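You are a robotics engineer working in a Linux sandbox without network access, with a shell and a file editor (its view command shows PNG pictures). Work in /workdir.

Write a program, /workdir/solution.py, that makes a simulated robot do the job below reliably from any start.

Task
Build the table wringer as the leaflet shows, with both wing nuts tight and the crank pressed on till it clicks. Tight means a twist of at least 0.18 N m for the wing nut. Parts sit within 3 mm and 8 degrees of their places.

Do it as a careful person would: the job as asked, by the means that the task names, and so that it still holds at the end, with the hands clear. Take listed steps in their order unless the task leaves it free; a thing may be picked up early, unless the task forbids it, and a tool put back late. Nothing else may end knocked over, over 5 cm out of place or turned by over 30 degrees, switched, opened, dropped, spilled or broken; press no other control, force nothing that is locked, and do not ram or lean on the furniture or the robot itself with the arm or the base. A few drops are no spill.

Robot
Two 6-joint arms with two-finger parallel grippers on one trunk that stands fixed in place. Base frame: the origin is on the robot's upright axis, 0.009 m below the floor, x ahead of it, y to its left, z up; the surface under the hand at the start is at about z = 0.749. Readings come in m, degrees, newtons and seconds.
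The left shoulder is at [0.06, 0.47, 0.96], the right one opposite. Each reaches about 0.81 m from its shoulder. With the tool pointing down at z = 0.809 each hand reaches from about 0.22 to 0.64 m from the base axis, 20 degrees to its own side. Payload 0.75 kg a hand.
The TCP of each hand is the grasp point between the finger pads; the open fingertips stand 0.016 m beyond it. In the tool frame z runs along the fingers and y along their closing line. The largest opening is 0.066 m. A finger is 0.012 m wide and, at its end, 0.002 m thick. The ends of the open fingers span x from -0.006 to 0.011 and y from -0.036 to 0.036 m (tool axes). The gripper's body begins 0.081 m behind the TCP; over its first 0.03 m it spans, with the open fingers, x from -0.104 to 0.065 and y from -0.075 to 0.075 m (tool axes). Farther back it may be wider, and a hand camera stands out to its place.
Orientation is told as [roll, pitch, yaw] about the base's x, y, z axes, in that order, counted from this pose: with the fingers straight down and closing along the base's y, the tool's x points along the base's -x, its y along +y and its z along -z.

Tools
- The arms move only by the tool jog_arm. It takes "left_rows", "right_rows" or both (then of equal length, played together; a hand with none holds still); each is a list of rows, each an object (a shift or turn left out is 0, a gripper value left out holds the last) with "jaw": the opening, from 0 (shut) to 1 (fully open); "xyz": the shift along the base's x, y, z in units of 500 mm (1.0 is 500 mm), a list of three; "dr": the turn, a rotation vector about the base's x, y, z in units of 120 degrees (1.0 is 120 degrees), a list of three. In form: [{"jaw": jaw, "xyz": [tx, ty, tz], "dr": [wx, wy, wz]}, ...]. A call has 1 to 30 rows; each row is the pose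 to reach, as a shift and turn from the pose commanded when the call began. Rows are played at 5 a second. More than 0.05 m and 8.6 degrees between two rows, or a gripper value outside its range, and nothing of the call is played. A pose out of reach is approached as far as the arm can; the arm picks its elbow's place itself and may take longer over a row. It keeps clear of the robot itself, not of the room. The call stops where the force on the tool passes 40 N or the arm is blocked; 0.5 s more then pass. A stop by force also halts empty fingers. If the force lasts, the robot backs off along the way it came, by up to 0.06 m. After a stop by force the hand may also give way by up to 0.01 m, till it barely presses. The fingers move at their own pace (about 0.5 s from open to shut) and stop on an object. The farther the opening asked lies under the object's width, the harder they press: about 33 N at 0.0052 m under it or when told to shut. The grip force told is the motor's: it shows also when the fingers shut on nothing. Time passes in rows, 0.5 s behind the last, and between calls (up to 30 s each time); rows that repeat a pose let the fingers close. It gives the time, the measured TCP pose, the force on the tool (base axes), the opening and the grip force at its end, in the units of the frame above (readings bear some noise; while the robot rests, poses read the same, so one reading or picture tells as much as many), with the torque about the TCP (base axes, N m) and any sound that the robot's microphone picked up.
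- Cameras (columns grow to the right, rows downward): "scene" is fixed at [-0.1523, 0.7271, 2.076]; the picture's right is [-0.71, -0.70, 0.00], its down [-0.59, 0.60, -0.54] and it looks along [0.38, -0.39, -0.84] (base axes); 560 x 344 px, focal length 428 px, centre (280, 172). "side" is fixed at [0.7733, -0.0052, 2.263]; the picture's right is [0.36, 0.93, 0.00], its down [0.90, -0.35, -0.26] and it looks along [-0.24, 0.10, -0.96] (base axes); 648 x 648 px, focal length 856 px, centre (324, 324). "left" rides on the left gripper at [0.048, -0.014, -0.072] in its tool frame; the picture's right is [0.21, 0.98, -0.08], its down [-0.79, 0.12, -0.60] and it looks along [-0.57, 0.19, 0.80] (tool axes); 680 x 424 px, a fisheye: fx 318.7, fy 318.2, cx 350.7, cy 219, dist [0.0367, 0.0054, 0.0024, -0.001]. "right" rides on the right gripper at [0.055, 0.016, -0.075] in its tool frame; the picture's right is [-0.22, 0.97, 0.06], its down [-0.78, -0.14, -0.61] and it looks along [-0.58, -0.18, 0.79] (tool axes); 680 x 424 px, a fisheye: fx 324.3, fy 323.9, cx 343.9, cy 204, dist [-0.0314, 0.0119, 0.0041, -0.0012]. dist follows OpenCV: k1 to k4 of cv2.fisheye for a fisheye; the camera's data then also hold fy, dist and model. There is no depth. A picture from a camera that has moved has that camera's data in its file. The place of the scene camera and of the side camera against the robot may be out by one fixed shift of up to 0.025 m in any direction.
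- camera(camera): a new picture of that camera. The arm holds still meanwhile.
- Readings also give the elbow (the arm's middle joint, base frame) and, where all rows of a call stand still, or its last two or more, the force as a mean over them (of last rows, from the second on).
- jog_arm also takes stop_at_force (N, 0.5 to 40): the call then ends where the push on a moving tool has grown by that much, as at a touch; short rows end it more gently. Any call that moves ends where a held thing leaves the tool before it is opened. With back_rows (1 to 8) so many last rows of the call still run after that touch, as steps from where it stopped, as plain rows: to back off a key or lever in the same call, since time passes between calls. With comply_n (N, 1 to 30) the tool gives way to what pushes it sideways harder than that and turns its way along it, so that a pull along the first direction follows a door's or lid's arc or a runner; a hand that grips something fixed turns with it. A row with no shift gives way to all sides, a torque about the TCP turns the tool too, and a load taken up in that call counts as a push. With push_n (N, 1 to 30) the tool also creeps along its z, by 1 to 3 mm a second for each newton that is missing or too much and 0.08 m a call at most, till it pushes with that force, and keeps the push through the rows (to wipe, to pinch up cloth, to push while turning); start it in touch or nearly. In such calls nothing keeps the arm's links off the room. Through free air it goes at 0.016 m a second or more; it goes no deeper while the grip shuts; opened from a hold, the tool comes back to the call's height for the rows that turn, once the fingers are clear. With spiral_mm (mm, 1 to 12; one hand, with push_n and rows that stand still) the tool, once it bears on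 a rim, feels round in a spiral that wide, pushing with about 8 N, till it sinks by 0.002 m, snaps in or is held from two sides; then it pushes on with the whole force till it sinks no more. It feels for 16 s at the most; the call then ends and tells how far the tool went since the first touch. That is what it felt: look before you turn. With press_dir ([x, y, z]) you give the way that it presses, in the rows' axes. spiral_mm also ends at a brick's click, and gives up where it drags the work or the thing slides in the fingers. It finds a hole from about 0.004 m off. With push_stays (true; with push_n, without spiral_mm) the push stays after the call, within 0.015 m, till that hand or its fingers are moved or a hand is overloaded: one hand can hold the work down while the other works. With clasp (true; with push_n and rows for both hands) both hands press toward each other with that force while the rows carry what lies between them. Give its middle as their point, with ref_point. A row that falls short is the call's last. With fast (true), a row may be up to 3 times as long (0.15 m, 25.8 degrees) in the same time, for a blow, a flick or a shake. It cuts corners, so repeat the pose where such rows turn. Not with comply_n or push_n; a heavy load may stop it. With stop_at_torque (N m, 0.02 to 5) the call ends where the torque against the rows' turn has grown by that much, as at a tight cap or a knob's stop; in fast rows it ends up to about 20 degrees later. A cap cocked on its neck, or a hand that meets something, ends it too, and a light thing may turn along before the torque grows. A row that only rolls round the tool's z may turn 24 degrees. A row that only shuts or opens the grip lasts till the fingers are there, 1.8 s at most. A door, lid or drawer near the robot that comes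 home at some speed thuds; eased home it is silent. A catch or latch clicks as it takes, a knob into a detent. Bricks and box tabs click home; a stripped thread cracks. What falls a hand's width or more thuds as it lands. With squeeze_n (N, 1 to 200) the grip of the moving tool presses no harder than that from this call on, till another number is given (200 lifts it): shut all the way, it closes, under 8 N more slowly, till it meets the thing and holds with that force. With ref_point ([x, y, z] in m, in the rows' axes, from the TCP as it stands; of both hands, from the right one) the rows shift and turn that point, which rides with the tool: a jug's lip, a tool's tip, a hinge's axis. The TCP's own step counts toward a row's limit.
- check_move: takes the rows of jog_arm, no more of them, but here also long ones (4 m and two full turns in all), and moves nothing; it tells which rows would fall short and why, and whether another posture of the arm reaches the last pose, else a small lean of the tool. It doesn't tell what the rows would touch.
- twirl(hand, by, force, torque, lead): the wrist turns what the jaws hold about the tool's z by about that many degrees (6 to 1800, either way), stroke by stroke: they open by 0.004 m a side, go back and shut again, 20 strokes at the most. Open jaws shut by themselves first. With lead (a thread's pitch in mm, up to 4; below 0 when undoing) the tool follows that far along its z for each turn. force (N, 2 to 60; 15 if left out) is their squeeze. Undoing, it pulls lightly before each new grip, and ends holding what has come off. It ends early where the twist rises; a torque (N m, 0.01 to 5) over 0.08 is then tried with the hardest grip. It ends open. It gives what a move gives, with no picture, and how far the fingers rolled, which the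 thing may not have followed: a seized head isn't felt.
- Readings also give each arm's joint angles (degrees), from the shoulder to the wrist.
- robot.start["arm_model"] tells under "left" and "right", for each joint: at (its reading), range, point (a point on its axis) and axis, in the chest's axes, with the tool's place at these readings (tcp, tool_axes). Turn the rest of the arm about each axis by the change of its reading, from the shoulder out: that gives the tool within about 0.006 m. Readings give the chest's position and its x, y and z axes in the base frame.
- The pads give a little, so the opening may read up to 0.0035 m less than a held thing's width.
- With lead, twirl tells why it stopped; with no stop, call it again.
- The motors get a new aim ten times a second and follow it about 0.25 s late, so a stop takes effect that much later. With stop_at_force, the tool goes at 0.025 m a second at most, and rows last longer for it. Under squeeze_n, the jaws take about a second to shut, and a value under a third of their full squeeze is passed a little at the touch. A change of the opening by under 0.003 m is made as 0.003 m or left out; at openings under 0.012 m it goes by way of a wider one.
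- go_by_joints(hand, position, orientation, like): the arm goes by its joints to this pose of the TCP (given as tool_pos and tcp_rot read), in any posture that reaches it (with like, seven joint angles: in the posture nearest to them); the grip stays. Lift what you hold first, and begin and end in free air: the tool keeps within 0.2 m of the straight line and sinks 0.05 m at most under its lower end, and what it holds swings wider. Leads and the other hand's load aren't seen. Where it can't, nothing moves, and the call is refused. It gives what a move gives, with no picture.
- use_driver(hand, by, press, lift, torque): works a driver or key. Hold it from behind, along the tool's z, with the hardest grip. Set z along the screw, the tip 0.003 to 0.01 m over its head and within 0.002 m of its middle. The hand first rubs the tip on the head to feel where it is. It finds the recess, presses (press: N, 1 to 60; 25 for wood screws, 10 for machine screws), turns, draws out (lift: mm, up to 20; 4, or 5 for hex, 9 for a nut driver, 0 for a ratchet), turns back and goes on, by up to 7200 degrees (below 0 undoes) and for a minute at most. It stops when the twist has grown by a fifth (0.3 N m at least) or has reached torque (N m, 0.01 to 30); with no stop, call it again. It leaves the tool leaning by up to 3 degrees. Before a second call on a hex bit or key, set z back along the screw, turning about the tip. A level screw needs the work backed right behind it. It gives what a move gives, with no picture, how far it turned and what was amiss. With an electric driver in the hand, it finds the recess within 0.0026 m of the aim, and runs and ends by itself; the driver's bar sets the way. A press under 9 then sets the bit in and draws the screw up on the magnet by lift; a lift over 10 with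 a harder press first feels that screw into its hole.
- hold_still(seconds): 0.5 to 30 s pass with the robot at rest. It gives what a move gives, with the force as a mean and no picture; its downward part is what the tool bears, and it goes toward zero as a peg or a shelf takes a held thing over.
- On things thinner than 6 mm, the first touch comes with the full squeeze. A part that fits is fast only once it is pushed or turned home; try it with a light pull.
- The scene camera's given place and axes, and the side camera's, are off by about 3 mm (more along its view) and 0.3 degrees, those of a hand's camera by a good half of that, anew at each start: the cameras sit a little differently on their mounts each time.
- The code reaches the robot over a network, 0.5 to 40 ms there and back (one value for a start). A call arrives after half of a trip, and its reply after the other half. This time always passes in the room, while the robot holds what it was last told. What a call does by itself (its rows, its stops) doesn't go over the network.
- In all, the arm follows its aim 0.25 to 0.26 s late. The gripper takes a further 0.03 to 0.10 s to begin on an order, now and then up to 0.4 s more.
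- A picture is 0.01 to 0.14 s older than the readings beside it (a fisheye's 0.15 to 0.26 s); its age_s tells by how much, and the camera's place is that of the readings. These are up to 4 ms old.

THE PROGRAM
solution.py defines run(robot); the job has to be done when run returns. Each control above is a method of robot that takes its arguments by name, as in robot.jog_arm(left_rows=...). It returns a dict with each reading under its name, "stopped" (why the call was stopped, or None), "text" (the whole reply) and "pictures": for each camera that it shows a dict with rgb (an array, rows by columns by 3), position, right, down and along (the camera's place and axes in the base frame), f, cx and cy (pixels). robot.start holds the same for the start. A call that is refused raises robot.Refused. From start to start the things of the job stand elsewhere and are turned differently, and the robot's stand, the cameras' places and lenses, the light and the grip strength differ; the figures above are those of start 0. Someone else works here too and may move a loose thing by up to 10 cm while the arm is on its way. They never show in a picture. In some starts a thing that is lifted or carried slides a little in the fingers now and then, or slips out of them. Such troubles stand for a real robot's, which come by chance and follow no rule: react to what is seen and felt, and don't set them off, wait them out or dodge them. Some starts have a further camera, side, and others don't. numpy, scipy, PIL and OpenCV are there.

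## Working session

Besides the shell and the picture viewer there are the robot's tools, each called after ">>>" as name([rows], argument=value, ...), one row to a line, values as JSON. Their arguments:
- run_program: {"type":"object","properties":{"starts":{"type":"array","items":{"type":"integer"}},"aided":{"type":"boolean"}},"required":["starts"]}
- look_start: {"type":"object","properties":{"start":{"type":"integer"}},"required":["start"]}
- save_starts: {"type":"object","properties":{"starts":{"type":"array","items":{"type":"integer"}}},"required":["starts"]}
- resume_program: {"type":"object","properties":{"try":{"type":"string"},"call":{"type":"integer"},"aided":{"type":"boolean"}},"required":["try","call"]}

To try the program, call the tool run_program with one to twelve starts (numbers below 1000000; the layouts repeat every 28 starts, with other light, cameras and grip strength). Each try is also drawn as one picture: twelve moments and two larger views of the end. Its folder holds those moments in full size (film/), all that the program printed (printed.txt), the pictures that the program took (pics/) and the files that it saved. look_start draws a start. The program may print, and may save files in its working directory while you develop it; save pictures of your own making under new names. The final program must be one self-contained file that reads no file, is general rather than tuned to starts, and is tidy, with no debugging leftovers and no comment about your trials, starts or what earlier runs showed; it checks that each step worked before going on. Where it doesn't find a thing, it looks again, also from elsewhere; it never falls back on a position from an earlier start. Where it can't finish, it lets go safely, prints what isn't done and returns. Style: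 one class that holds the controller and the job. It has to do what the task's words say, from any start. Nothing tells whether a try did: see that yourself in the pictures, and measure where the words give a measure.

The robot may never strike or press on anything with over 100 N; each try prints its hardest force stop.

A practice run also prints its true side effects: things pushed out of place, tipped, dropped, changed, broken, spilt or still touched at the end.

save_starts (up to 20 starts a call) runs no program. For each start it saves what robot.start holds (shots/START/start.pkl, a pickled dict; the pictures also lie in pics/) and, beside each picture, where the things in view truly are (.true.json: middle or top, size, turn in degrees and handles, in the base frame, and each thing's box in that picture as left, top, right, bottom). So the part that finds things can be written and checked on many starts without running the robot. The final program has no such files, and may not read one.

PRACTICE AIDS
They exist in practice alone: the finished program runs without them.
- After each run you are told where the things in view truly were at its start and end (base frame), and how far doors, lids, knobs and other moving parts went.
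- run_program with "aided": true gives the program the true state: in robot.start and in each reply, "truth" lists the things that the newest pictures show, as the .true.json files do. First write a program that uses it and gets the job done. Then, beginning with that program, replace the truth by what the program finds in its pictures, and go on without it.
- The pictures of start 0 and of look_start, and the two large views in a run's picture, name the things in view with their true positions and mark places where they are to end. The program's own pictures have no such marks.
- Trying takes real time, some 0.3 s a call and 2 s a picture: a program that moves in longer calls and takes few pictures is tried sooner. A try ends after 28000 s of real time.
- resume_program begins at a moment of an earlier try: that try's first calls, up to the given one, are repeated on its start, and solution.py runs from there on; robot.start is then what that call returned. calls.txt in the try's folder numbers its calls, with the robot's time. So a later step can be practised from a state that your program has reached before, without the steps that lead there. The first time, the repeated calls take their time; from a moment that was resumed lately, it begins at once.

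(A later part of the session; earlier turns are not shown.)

```bash
cd /workdir && ls -la . src dev && wc -l src/*
```

```text
.:
total 92
drwxr-xr-x  9 agent agent  4096 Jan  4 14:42 .
drwxr-xr-x 22 root  root   4096 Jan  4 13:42 ..
drwxr-xr-x  2 agent agent  4096 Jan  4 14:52 __pycache__
drwxr-xr-x  2 agent agent  4096 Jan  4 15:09 dev
drwxr-xr-x  2 agent agent  4096 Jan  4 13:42 pics
drwxr-xr-x 34 agent agent  4096 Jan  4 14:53 runs
drwxr-xr-x 42 agent agent  4096 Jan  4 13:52 shots
-rw-r--r--  1 agent agent 45271 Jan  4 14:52 solution.py
drwxr-xr-x  2 agent agent  4096 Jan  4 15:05 src
drwxr-xr-x  3 agent agent  4096 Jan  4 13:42 start0

dev:
total 1152
drwxr-xr-x 2 agent agent   4096 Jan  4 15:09 .
drwxr-xr-x 9 agent agent   4096 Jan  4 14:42 ..
-rw-r--r-- 1 agent agent 711142 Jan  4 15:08 a.png
-rw-r--r-- 1 agent agent 244176 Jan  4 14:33 b.png
-rw-r--r-- 1 agent agent   2362 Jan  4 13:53 base0.py
-rw-r--r-- 1 agent agent    823 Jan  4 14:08 c1.py
-rw-r--r-- 1 agent agent    936 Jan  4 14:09 c2.py
-rw-r--r-- 1 agent agent   1021 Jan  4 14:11 c3.py
-rw-r--r-- 1 agent agent   1405 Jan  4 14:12 c4.py
-rw-r--r-- 1 agent agent   2087 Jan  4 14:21 c5.py
-rw-r--r-- 1 agent agent   1563 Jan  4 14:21 c6.py
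-rw-r--r-- 1 agent agent   1113 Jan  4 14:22 c7.py
-rw-r--r-- 1 agent agent   2222 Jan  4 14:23 c8.py
-rw-r--r-- 1 agent agent   9451 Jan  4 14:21 cal.py
-rw-r--r-- 1 agent agent   4307 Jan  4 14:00 kin.py
-rw-r--r-- 1 agent agent   1221 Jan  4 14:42 lib.py
-rw-r--r-- 1 agent agent   1321 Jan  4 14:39 m1.py
-rw-r--r-- 1 agent agent    382 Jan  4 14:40 m2.py
-rw-r--r-- 1 agent agent   1199 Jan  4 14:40 m3.py
-rwxr-xr-x 1 agent agent    206 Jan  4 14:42 mk
-rw-r--r-- 1 agent agent   1608 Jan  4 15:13 o0.txt
-rw-r--r-- 1 agent agent   1599 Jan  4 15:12 o1.txt
-rw-r--r-- 1 agent agent  49028 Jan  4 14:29 obs18.pkl
-rw-r--r-- 1 agent agent    196 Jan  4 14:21 off18.pkl
-rwxr-xr-x 1 agent agent    179 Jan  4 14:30 par
-rw-r--r-- 1 agent agent   1422 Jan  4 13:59 plan_view.py
-rw-r--r-- 1 agent agent   2347 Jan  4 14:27 t1.py
-rw-r--r-- 1 agent agent    742 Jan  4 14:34 t10.py
-rw-r--r-- 1 agent agent   1726 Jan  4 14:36 t11.py
-rw-r--r-- 1 agent agent   1454 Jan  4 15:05 t12.py
-rw-r--r-- 1 agent agent    979 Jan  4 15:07 t13.py
-rw-r--r-- 1 agent agent    876 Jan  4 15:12 t14.py
-rw-r--r-- 1 agent agent   1554 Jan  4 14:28 t2.py
-rw-r--r-- 1 agent agent    920 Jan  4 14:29 t3.py
-rw-r--r-- 1 agent agent   1738 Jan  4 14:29 t4.py
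-rw-r--r-- 1 agent agent   1633 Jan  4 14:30 t5.py
-rw-r--r-- 1 agent agent   2697 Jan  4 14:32 t6.py
-rw-r--r-- 1 agent agent    278 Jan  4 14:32 t7.py
-rw-r--r-- 1 agent agent    749 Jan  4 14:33 t8.py
-rw-r--r-- 1 agent agent   1796 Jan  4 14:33 t9.py
-rw-r--r-- 1 agent agent   1829 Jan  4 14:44 util.py
-rw-r--r-- 1 agent agent   1977 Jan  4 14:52 x1.py

src:
total 76
drwxr-xr-x 2 agent agent  4096 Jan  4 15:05 .
drwxr-xr-x 9 agent agent  4096 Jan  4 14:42 ..
-rw-r--r-- 1 agent agent  4083 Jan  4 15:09 a_geom.py
-rw-r--r-- 1 agent agent  7278 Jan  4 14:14 b_shape.py
-rw-r--r-- 1 agent agent  5972 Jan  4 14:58 c_parts.py
-rw-r--r-- 1 agent agent  5503 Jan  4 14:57 d_arm.py
-rw-r--r-- 1 agent agent 11891 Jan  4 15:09 e_see.py
-rw-r--r-- 1 agent agent  5127 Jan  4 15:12 f_find.py
-rw-r--r-- 1 agent agent   877 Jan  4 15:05 f_plan.py
-rw-r--r-- 1 agent agent  4870 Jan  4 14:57 g_move.py
-rw-r--r-- 1 agent agent  6590 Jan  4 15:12 h_look.py
  142 src/a_geom.py
  144 src/b_shape.py
  135 src/c_parts.py
  116 src/d_arm.py
  240 src/e_see.py
   91 src/f_find.py
   29 src/f_plan.py
   97 src/g_move.py
  112 src/h_look.py
 1106 total
```

```bash
cd /workdir && cat src/a_geom.py src/b_shape.py src/c_parts.py
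```

```text
"""Builds the table wringer with two soft arms, guided by the hand cameras."""
from types import SimpleNamespace as Record

import cv2
import numpy as np
from numpy.lib.stride_tricks import sliding_window_view
from scipy.spatial import ConvexHull
from scipy.spatial.transform import Rotation

MM = 1e-3
SAME = np.eye(4)


# ---------------------------------------------------------------- rigid motions

def spin(vector):
    """Pose that turns about a rotation vector given in radians."""
    out = np.eye(4)
    out[:3, :3] = cv2.Rodrigues(np.asarray(vector, float))[0]
    return out


def plane_turn(degrees, i, j):
    c, s = np.cos(np.radians(degrees)), np.sin(np.radians(degrees))
    out = np.zeros((*np.shape(c), 4, 4)) + SAME
    out[..., i, i], out[..., i, j], out[..., j, i], out[..., j, j] = c, -s, s, c
    return out


def rx(degrees):
    return plane_turn(degrees, 1, 2)


def ry(degrees):
    return plane_turn(degrees, 2, 0)


def rz(degrees):
    return plane_turn(degrees, 0, 1)


def shift(x=0.0, y=0.0, z=0.0):
    out = np.zeros((*np.broadcast(x, y, z).shape, 4, 4)) + SAME
    out[..., 0, 3], out[..., 1, 3], out[..., 2, 3] = x, y, z
    return out


def inv(pose):
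    out = np.eye(4)
    out[:3, :3] = pose[:3, :3].T
    out[:3, 3] = -pose[:3, 3] @ pose[:3, :3]
    return out


def apply(pose, points):
    return np.asarray(points) @ pose[:3, :3].T + pose[:3, 3]


def apply_each(poses, points):
    return points @ np.swapaxes(poses[..., :3, :3], -1, -2) + poses[..., None, :3, 3]


def nudge(step):
    """Pose from six numbers: a shift and a rotation vector."""
    out = spin(step[3:])
    out[:3, 3] = step[:3]
    return out


def gap(pose, origin):
    """Shift and rotation vector, in the outer axes, that lead from origin to pose."""
    turn = Rotation.from_matrix(pose[:3, :3] @ origin[:3, :3].T).as_rotvec()
    return np.concatenate([pose[:3, 3] - origin[:3, 3], turn])


def moved(origin, step):
    """The pose that lies a gap away from origin."""
    out = spin(step[3:]) @ origin
    out[:3, 3] = origin[:3, 3] + step[:3]
    return out


def norm(vector):
    return np.linalg.norm(vector, axis=-1)


def unit(vector):
    vector = np.asarray(vector, float)
    return vector / (norm(vector)[..., None] + 1e-12)


def heading(vector):
    return float(np.degrees(np.arctan2(vector[1], vector[0])))


def wrap(degrees, period=360.0):
    return (degrees + period / 2) % period - period / 2


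def angle(a, b):
    return float(np.degrees(np.arccos(np.clip(unit(a) @ unit(b), -1, 1))))


# ---------------------------------------------------------------- cameras

def project(lens, points):
    """Pixels of points given in the camera's frame."""
    x, y, z = points[..., 0], points[..., 1], points[..., 2]
    if lens.dist is None:
        gain = 1 / np.maximum(z, 1e-6)
    else:
        r = np.hypot(x, y) + 1e-12
        t = np.arctan2(r, z)
        t2, k = np.minimum(t * t, 2.0), lens.dist
        gain = t * (1 + t2 * (k[0] + t2 * (k[1] + t2 * (k[2] + t2 * k[3])))) / r
    return np.stack([lens.cx + lens.fx * x * gain, lens.cy + lens.fy * y * gain], -1)


def rays(lens, pixels):
    """Unit rays, in the camera's frame, through pixels."""
    pixels = np.asarray(pixels, float)
    x, y = (pixels[..., 0] - lens.cx) / lens.fx, (pixels[..., 1] - lens.cy) / lens.fy
    if lens.dist is None:
        return unit(np.stack([x, y, np.ones_like(x)], -1))
    r = np.hypot(x, y) + 1e-12
    t, k = r, lens.dist
    for _ in range(6):
        t2 = t * t
        t = r / (1 + t2 * (k[0] + t2 * (k[1] + t2 * (k[2] + t2 * k[3]))))
    return np.stack([np.sin(t) * x / r, np.sin(t) * y / r, np.cos(t)], -1)


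def camera_of(picture):
    """Lens and pose of the camera that took a picture."""
    lens = Record(fx=picture["f"], fy=picture.get("fy", picture["f"]), cx=picture["cx"] - 0.5,
                  cy=picture["cy"] - 0.5, dist=picture.get("dist"))
    u, _, vt = np.linalg.svd(np.column_stack([picture[k] for k in ("right", "down", "along")]))
    pose = shift(*picture["position"])
    pose[:3, :3] = u @ vt
    return lens, pose


# ---------------------------------------------------------------- shapes made of convex solids

def solid(corners, paint, lines=(), cones=()):
    planes = ConvexHull(corners).equations
    planes = planes[np.unique(np.round(planes, 5), axis=0, return_index=True)[1]]
    return Record(corners=np.array(corners, float), planes=planes, paint=paint,
                  lines=list(lines), cones=list(cones))


def loft(low, high, paint):
    """Convex solid between two polygons with matching corners."""
    low, high = np.array(low, float), np.array(high, float)
    lines = [*zip(low, np.roll(low, 1, 0)), *zip(high, np.roll(high, 1, 0)), *zip(low, high)]
    return solid(np.vstack([low, high]), paint, lines)


def prism(polygon, axis, low, high, paint):
    polygon = np.array(polygon, float)
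    return loft(np.insert(polygon, axis, low, 1), np.insert(polygon, axis, high, 1), paint)


def box(x0, x1, y0, y1, z0, z1, paint):
    return prism([(x0, y0), (x1, y0), (x1, y1), (x0, y1)], 2, z0, z1, paint)


def circle(centre, axis, radius, count):
    a = np.arange(count) * 2 * np.pi / count
    return centre + np.insert(radius * np.column_stack([np.cos(a), np.sin(a)]), axis, 0, 1)


def lathe(origin, axis, profile, paint, bores=()):
    """Convex solid of revolution; profile and bores are (height, radius) pairs."""
    along = np.eye(3)[axis]
    count = round(8 * max(radius for _, radius in profile) ** 0.5)
    lines = []
    for height, radius in [profile[0], profile[-1], *bores]:
        ring = circle(origin + height * along, axis, radius, count)
        lines += zip(ring, np.roll(ring, 1, 0))
    cones = [(origin + h0 * along, origin + h1 * along, r0, r1)
             for (h0, r0), (h1, r1) in zip(profile, profile[1:])]
    corners = np.vstack([circle(origin + h * along, axis, r, count) for h, r in profile])
    return solid(corners, paint, lines, cones)


def shape(solids, scale, step=2.0):
    """Joins solids given in millimetres and samples their edges every step millimetres."""
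    size = scale * MM
    points, tangents, rims = [], [], []
    for item in solids:
        for a, b in item.lines:
            count = max(1, round(norm(b - a) / step))
            points += [a + (b - a) * (i + 0.5) / count for i in range(count)]
            tangents += [unit(b - a)] * count
        for a, b, r0, r1 in item.cones:
            count = round(norm(b - a) / step)
            for t in (np.arange(count) + 0.5) / max(count, 1):
                rims.append([*((a + (b - a) * t) * size), *unit(b - a),
                             (r0 + (r1 - r0) * t) * size, (r1 - r0) / norm(b - a)])
    corners = np.vstack([item.corners for item in solids]) * size
    low, high = corners.min(0), corners.max(0)
    return Record(points=np.array(points) * size, tangents=np.array(tangents),
                  rims=np.array(rims).reshape(-1, 8), corners=corners, low=low, high=high,
                  centre=(low + high) / 2, radius=norm(high - low) / 2,
                  planes=np.vstack([item.planes for item in solids]) * [1, 1, 1, size],
                  starts=np.cumsum([0] + [len(item.planes) for item in solids[:-1]]),
                  paints=np.array([PAINTS.index(item.paint) for item in solids]))


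def cast(form, eye, directions):
    """Distance to, and paint of, the first solid that each ray from eye meets."""
    distance, paint = np.full(len(directions), np.inf), np.zeros(len(directions), int)
    offset = form.centre - eye
    near = np.flatnonzero(offset @ offset - (directions @ offset) ** 2 < form.radius ** 2)
    if len(near):
        slope = (directions[near] @ form.planes[:, :3].T + 1e-12).astype(np.float32)
        t = -(form.planes[:, :3] @ eye + form.planes[:, 3]).astype(np.float32) / slope
        enter = np.maximum.reduceat(np.where(slope < 0, t, 0), form.starts, 1)
        leave = np.minimum.reduceat(np.where(slope > 0, t, np.inf), form.starts, 1)
        enter[enter >= leave] = np.inf
        distance[near], paint[near] = enter.min(1), form.paints[enter.argmin(1)]
    return distance, np.where(np.isfinite(distance), paint, 0)


def cast_all(bodies, directions):
    """As cast, from a camera, for (shape, pose in the camera's frame) pairs."""
    distance, paint = np.full(len(directions), np.inf), np.zeros(len(directions), int)
    for form, pose in bodies:
        far, colour = cast(form, inv(pose)[:3, 3], directions @ pose[:3, :3])
        paint, distance = np.where(far < distance, colour, paint), np.minimum(far, distance)
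    return distance, paint


def contour(form, eye):
    """Points and tangents of the sharp edges and of the round solids' outlines seen from eye."""
    points, tangents = [form.points], [form.tangents]
    centre, axis, radius, slope = np.split(form.rims, [3, 6, 7], 1)
    height = ((eye - centre) * axis).sum(1, keepdims=True)
    across = eye - centre - height * axis
    cosine = (radius + slope * height) / (norm(across)[:, None] + 1e-9)
    exists = np.abs(cosine[:, 0]) < 0.95
    sine = np.sqrt(np.clip(1 - cosine ** 2, 0, 1))
    for side in (1, -1):
        out = unit(across) * cosine + side * np.cross(axis, unit(across)) * sine
        points.append((centre + radius * out)[exists])
        tangents.append(unit(axis + slope * out)[exists])
    return np.vstack(points), np.vstack(tangents)


def outline(view, form, pose, others=(), spacing=3.0):
    """The edge points of a shape that show in a view, with the paints on both their sides."""
    points, tangents = contour(form, inv(pose)[:3, 3])
    seen = apply(pose, points)
    pixels = project(view.lens, seen)
    along = project(view.lens, apply(pose, points + 1e-4 * tangents)) - pixels
    keep = sample(view.clear, pixels) > 0.9
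    keep &= norm(along) * norm(seen) > 0.25e-4 * view.lens.fx
    index = np.flatnonzero(keep)
    bodies = [(form, pose), *others]
    index = index[cast_all(bodies, unit(seen[index]))[0] > norm(seen[index]) - 0.4 * MM]
    cell = np.column_stack([pixels[index] // spacing, np.abs(unit(along[index]))[:, 0] > 0.7])
    index = index[np.unique(cell @ [4096, 2, 1], return_index=True)[1]]
    normals = unit(along[index]) @ [[0, 1], [-1, 0]]
    beside = pixels[index] + np.array([-3, -1.8, -0.6, 0.6, 1.8, 3])[:, None, None] * normals
    beams = rays(view.lens, beside.reshape(-1, 2))
    distance, paint = cast_all(bodies, beams)
    paint = paint.reshape(6, -1)
    chords = unit(np.diff((beams * np.minimum(distance, 9.0)[:, None]).reshape(6, -1, 3), axis=0))
    smooth = (chords[1:] * chords[:-1]).sum(2) > 0.97
    crease = smooth[0] & smooth[3] & ~(smooth[1] & smooth[2]) & (paint[2] > 0)
    real = (paint[0] == paint[2]) & (paint[3] == paint[5]) & ((paint[2] != paint[3]) | crease)
    index = index[real]
    return Record(index=index, points=points[index], tangents=tangents[index],
                  pixels=pixels[index], normals=normals[real], paints=paint[2:4][:, real])


def sample(image, pixels):
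    """Bilinear samples of an image; zero outside it."""
    flat = pixels.reshape(-1, 2).astype(np.float32)
    count = len(flat)
    flat = np.pad(flat, ((0, 1024 - count % 1024), (0, 0))).reshape(-1, 1024, 2)
    out = cv2.remap(image, flat, None, cv2.INTER_LINEAR)
    return out.reshape(-1, *image.shape[2:])[:count].reshape(pixels.shape[:-1] + image.shape[2:])



# ---------------------------------------------------------------- the kit, in millimetres

PAINTS = ["none", "table", "green", "steel", "wood", "brass", "red", "cream", "grey", "white",
          "black"]
SIDES = (1, -1)
CHEEK, STUD = 135.0, 21.5   # the slotted cheeks along the frame's x, their studs along its y
POST_TOP, STUD_TOP, SLOT_FLOOR = 179.7, 206.0, 60.0


def frame_solids():
    solids = [box(-155, 155, -68, 68, 0, 7, "green")]
    for end in SIDES:
        x0, x1 = end * CHEEK - 10, end * CHEEK + 10
        solids += [box(end * 101.5, end * 104.5, -49.5, 49.5, 7, 13, "green"),
                   box(-101.5, 101.5, end * 46.5, end * 49.5, 7, 13, "green"),
                   prism([(-62, 7), (62, 7), (31, 40), (-31, 40)], 0, x0, x1, "green"),
                   box(x0, x1, -6.75, 6.75, 40, SLOT_FLOOR, "green"),
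                   lathe((end * CHEEK, STUD, 0), 2,
                         [(POST_TOP, 3), (STUD_TOP - 1, 3), (STUD_TOP, 2)], "steel")]
        for s in SIDES:
            post = [(s * 6.75, 40), (s * 31, 40), (s * 31, 156), (s * 13, 156), (s * 6.75, 148)]
            solids += [prism(post, 0, x0, x1, "green"),
                       box(x0, x1, s * 13, s * 31, 156, POST_TOP, "green")]
    return solids


def pan_solids():
    def ring(x, y, c):
        half = [(x, y - c), (x - c, y), (c - x, y), (-x, y - c)]
        return half + [(-a, -b) for a, b in half]
    outer, inner = ring(100, 45, 3.5), ring(97.5, 42.5, 2.5)
    walls = [prism([outer[i - 1], outer[i], inner[i], inner[i - 1]], 2, 0, 18, "white")
             for i in range(8)]
    return [prism(inner, 2, 0, 2, "white"), *walls]


def bearing_solids():
    ears = [box(a * 11, a * 15.5, b * 6, b * 17, 0, 20, "wood") for a in SIDES for b in SIDES]
    return [box(-15.5, 15.5, -6, 6, 0, 15.5, "wood"), *ears]


def roller_solids(paint, reach):
    return [lathe((0, 0, 0), 0, [(-113.5, 20), (113.5, 20)], paint),
            lathe((0, 0, 0), 0, [(-156, 5), (-113.5, 5)], "steel"),
            lathe((0, 0, 0), 0, [(113.5, 5), (reach, 5)], "steel")]


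def block_solids():
    flanges = [box(s * 11, s * 15.5, -17, 17, 0, 34.5, "brass") for s in SIDES]
    return [box(-11, 11, -6, 6, 0, 34.5, "brass"), *flanges,
            lathe((0, 0, 0), 2, [(34.5, 3), (46, 3)], "brass")]


def buffer_solids():
    return [lathe((0, 0, 0), 2, [(0, 10.5), (19, 10.5)], "red", [(0, 4.25), (19, 4.25)])]


def bar_solids():
    solids = [box(-115, 115, -16, 16, 0, 14, "green")]
    for end in SIDES:
        solids += [box(end * 115, end * 155, -31, 31, 0, 14, "green"),
                   lathe((end * CHEEK, STUD, 0), 2, [(13, 4.25), (14.05, 4.25)], "black")]
    return solids


def nut_solids():
    wing = np.array([(7, 1), (16.5, 12), (18, 20), (13.7, 21), (5.6, 10.5)])
    return [lathe((0, 0, 0), 2, [(0, 7.2), (12, 6)], "steel", [(0, 3.5), (12, 3.5)]),
            *(prism(wing * (s, 1), 0, -1.5, 1.5, "steel") for s in SIDES)]


def crank_solids():
    return [lathe((0, 0, 0), 2, [(0, 13), (28, 13)], "green"), box(0, 64, -8, 8, 23, 28, "green"),
            lathe((56, 0, 0), 2, [(28, 8), (48, 10.5), (68, 11), (88, 8)], "red")]


def rest_solids():
    solids = [box(-130, 130, -4.2, 4.2, 0, 3, "wood")]
    for end in SIDES:
        solids.append(box(end * 130, end * 141, -58, 58, 0, 20, "wood"))
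        solids += [box(end * 130, end * 141, y - 2.5, y + 2.5, 20, 28, "wood")
                   for y in (-47.5, -25, 25, 47.5)]
    return solids


def leaflet_solids():
    return [prism([(-98, 0), (98, 0), (59, 272)], 0, -215, 215, "white")]


def finger_solids(opening, knuckles=False):
    """The two fingers in the tool's frame; they toe in, so they hold with their tips."""
    def section(side, z, x0, x1, y0, y1):
        return [(x, side * (opening / 2 + y), z)
                for x, y in ((x0, y0), (x1, y0), (x1, y1), (x0, y1))]
    solids = [loft(section(s, 16, -2.6, 7.6, 0, 2), section(s, -30, -18.8, 16.8, 4.5, 22), "black")
              for s in SIDES]
    if knuckles:
        for s in SIDES:
            middle = section(s, -44, -25, 26, 3, 31)
            solids += [loft(section(s, -30, -19, 17, 4, 22), middle, "black"),
                       loft(middle, section(s, -80, -37, 30, 3, 38), "black")]
    return solids


def make_kinds(scale):
    """The kinds of things at the kit's scale.

    A kind looks the same after a turn by its period about its z; it lies on the table in one of
    its lies, usually the first, with some wobble in height, roll and pitch.
    """
    def kind(name, solids, count, period, turns=(SAME,), wobble=(1.5, 0.4, 0.4), raised=0):
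        small = max(norm(item.corners).max() for item in solids) < 60
        form, lies = shape(solids, scale, 1.5 if small else 4), []
        for turn in turns:
            corners = apply(turn, form.corners)
            middle = (corners.min(0) + corners.max(0)) / 2 * (not raised)
            lies.append(shift(*-middle[:2], raised * scale * MM - corners[:, 2].min()) @ turn)
        return name, Record(name=name, form=form, count=count, period=period, lies=lies,
                            wobble=wobble, small=small)

    return dict([
        kind("frame", frame_solids(), 1, 360),
        kind("leaflet", leaflet_solids(), 1, 360, wobble=(2, 2, 0.5)),
        kind("bar", bar_solids(), 1, 360),
        kind("grey roller", roller_solids("grey", 156), 1, 180, wobble=(3, 0.01, 1), raised=5),
        kind("pan", pan_solids(), 1, 180),
        kind("cream roller", roller_solids("cream", 179), 1, 360, wobble=(3, 0.01, 1), raised=5),
        kind("rest", rest_solids(), 1, 180),
        kind("crank", crank_solids(), 1, 360, (rx(92), rx(-92)), (1.5, 2, 2)),
        kind("buffer", buffer_solids(), 2, 30, (SAME, ry(90))),
        kind("brass block", block_solids(), 2, 180, (SAME, rx(90), ry(90))),
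        kind("bearing", bearing_solids(), 2, 180, (SAME, rx(90), ry(90), rx(180))),
        kind("wing nut", nut_solids(), 2, 180, (ry(95), SAME), (1.5, 8, 3)),
    ])
```

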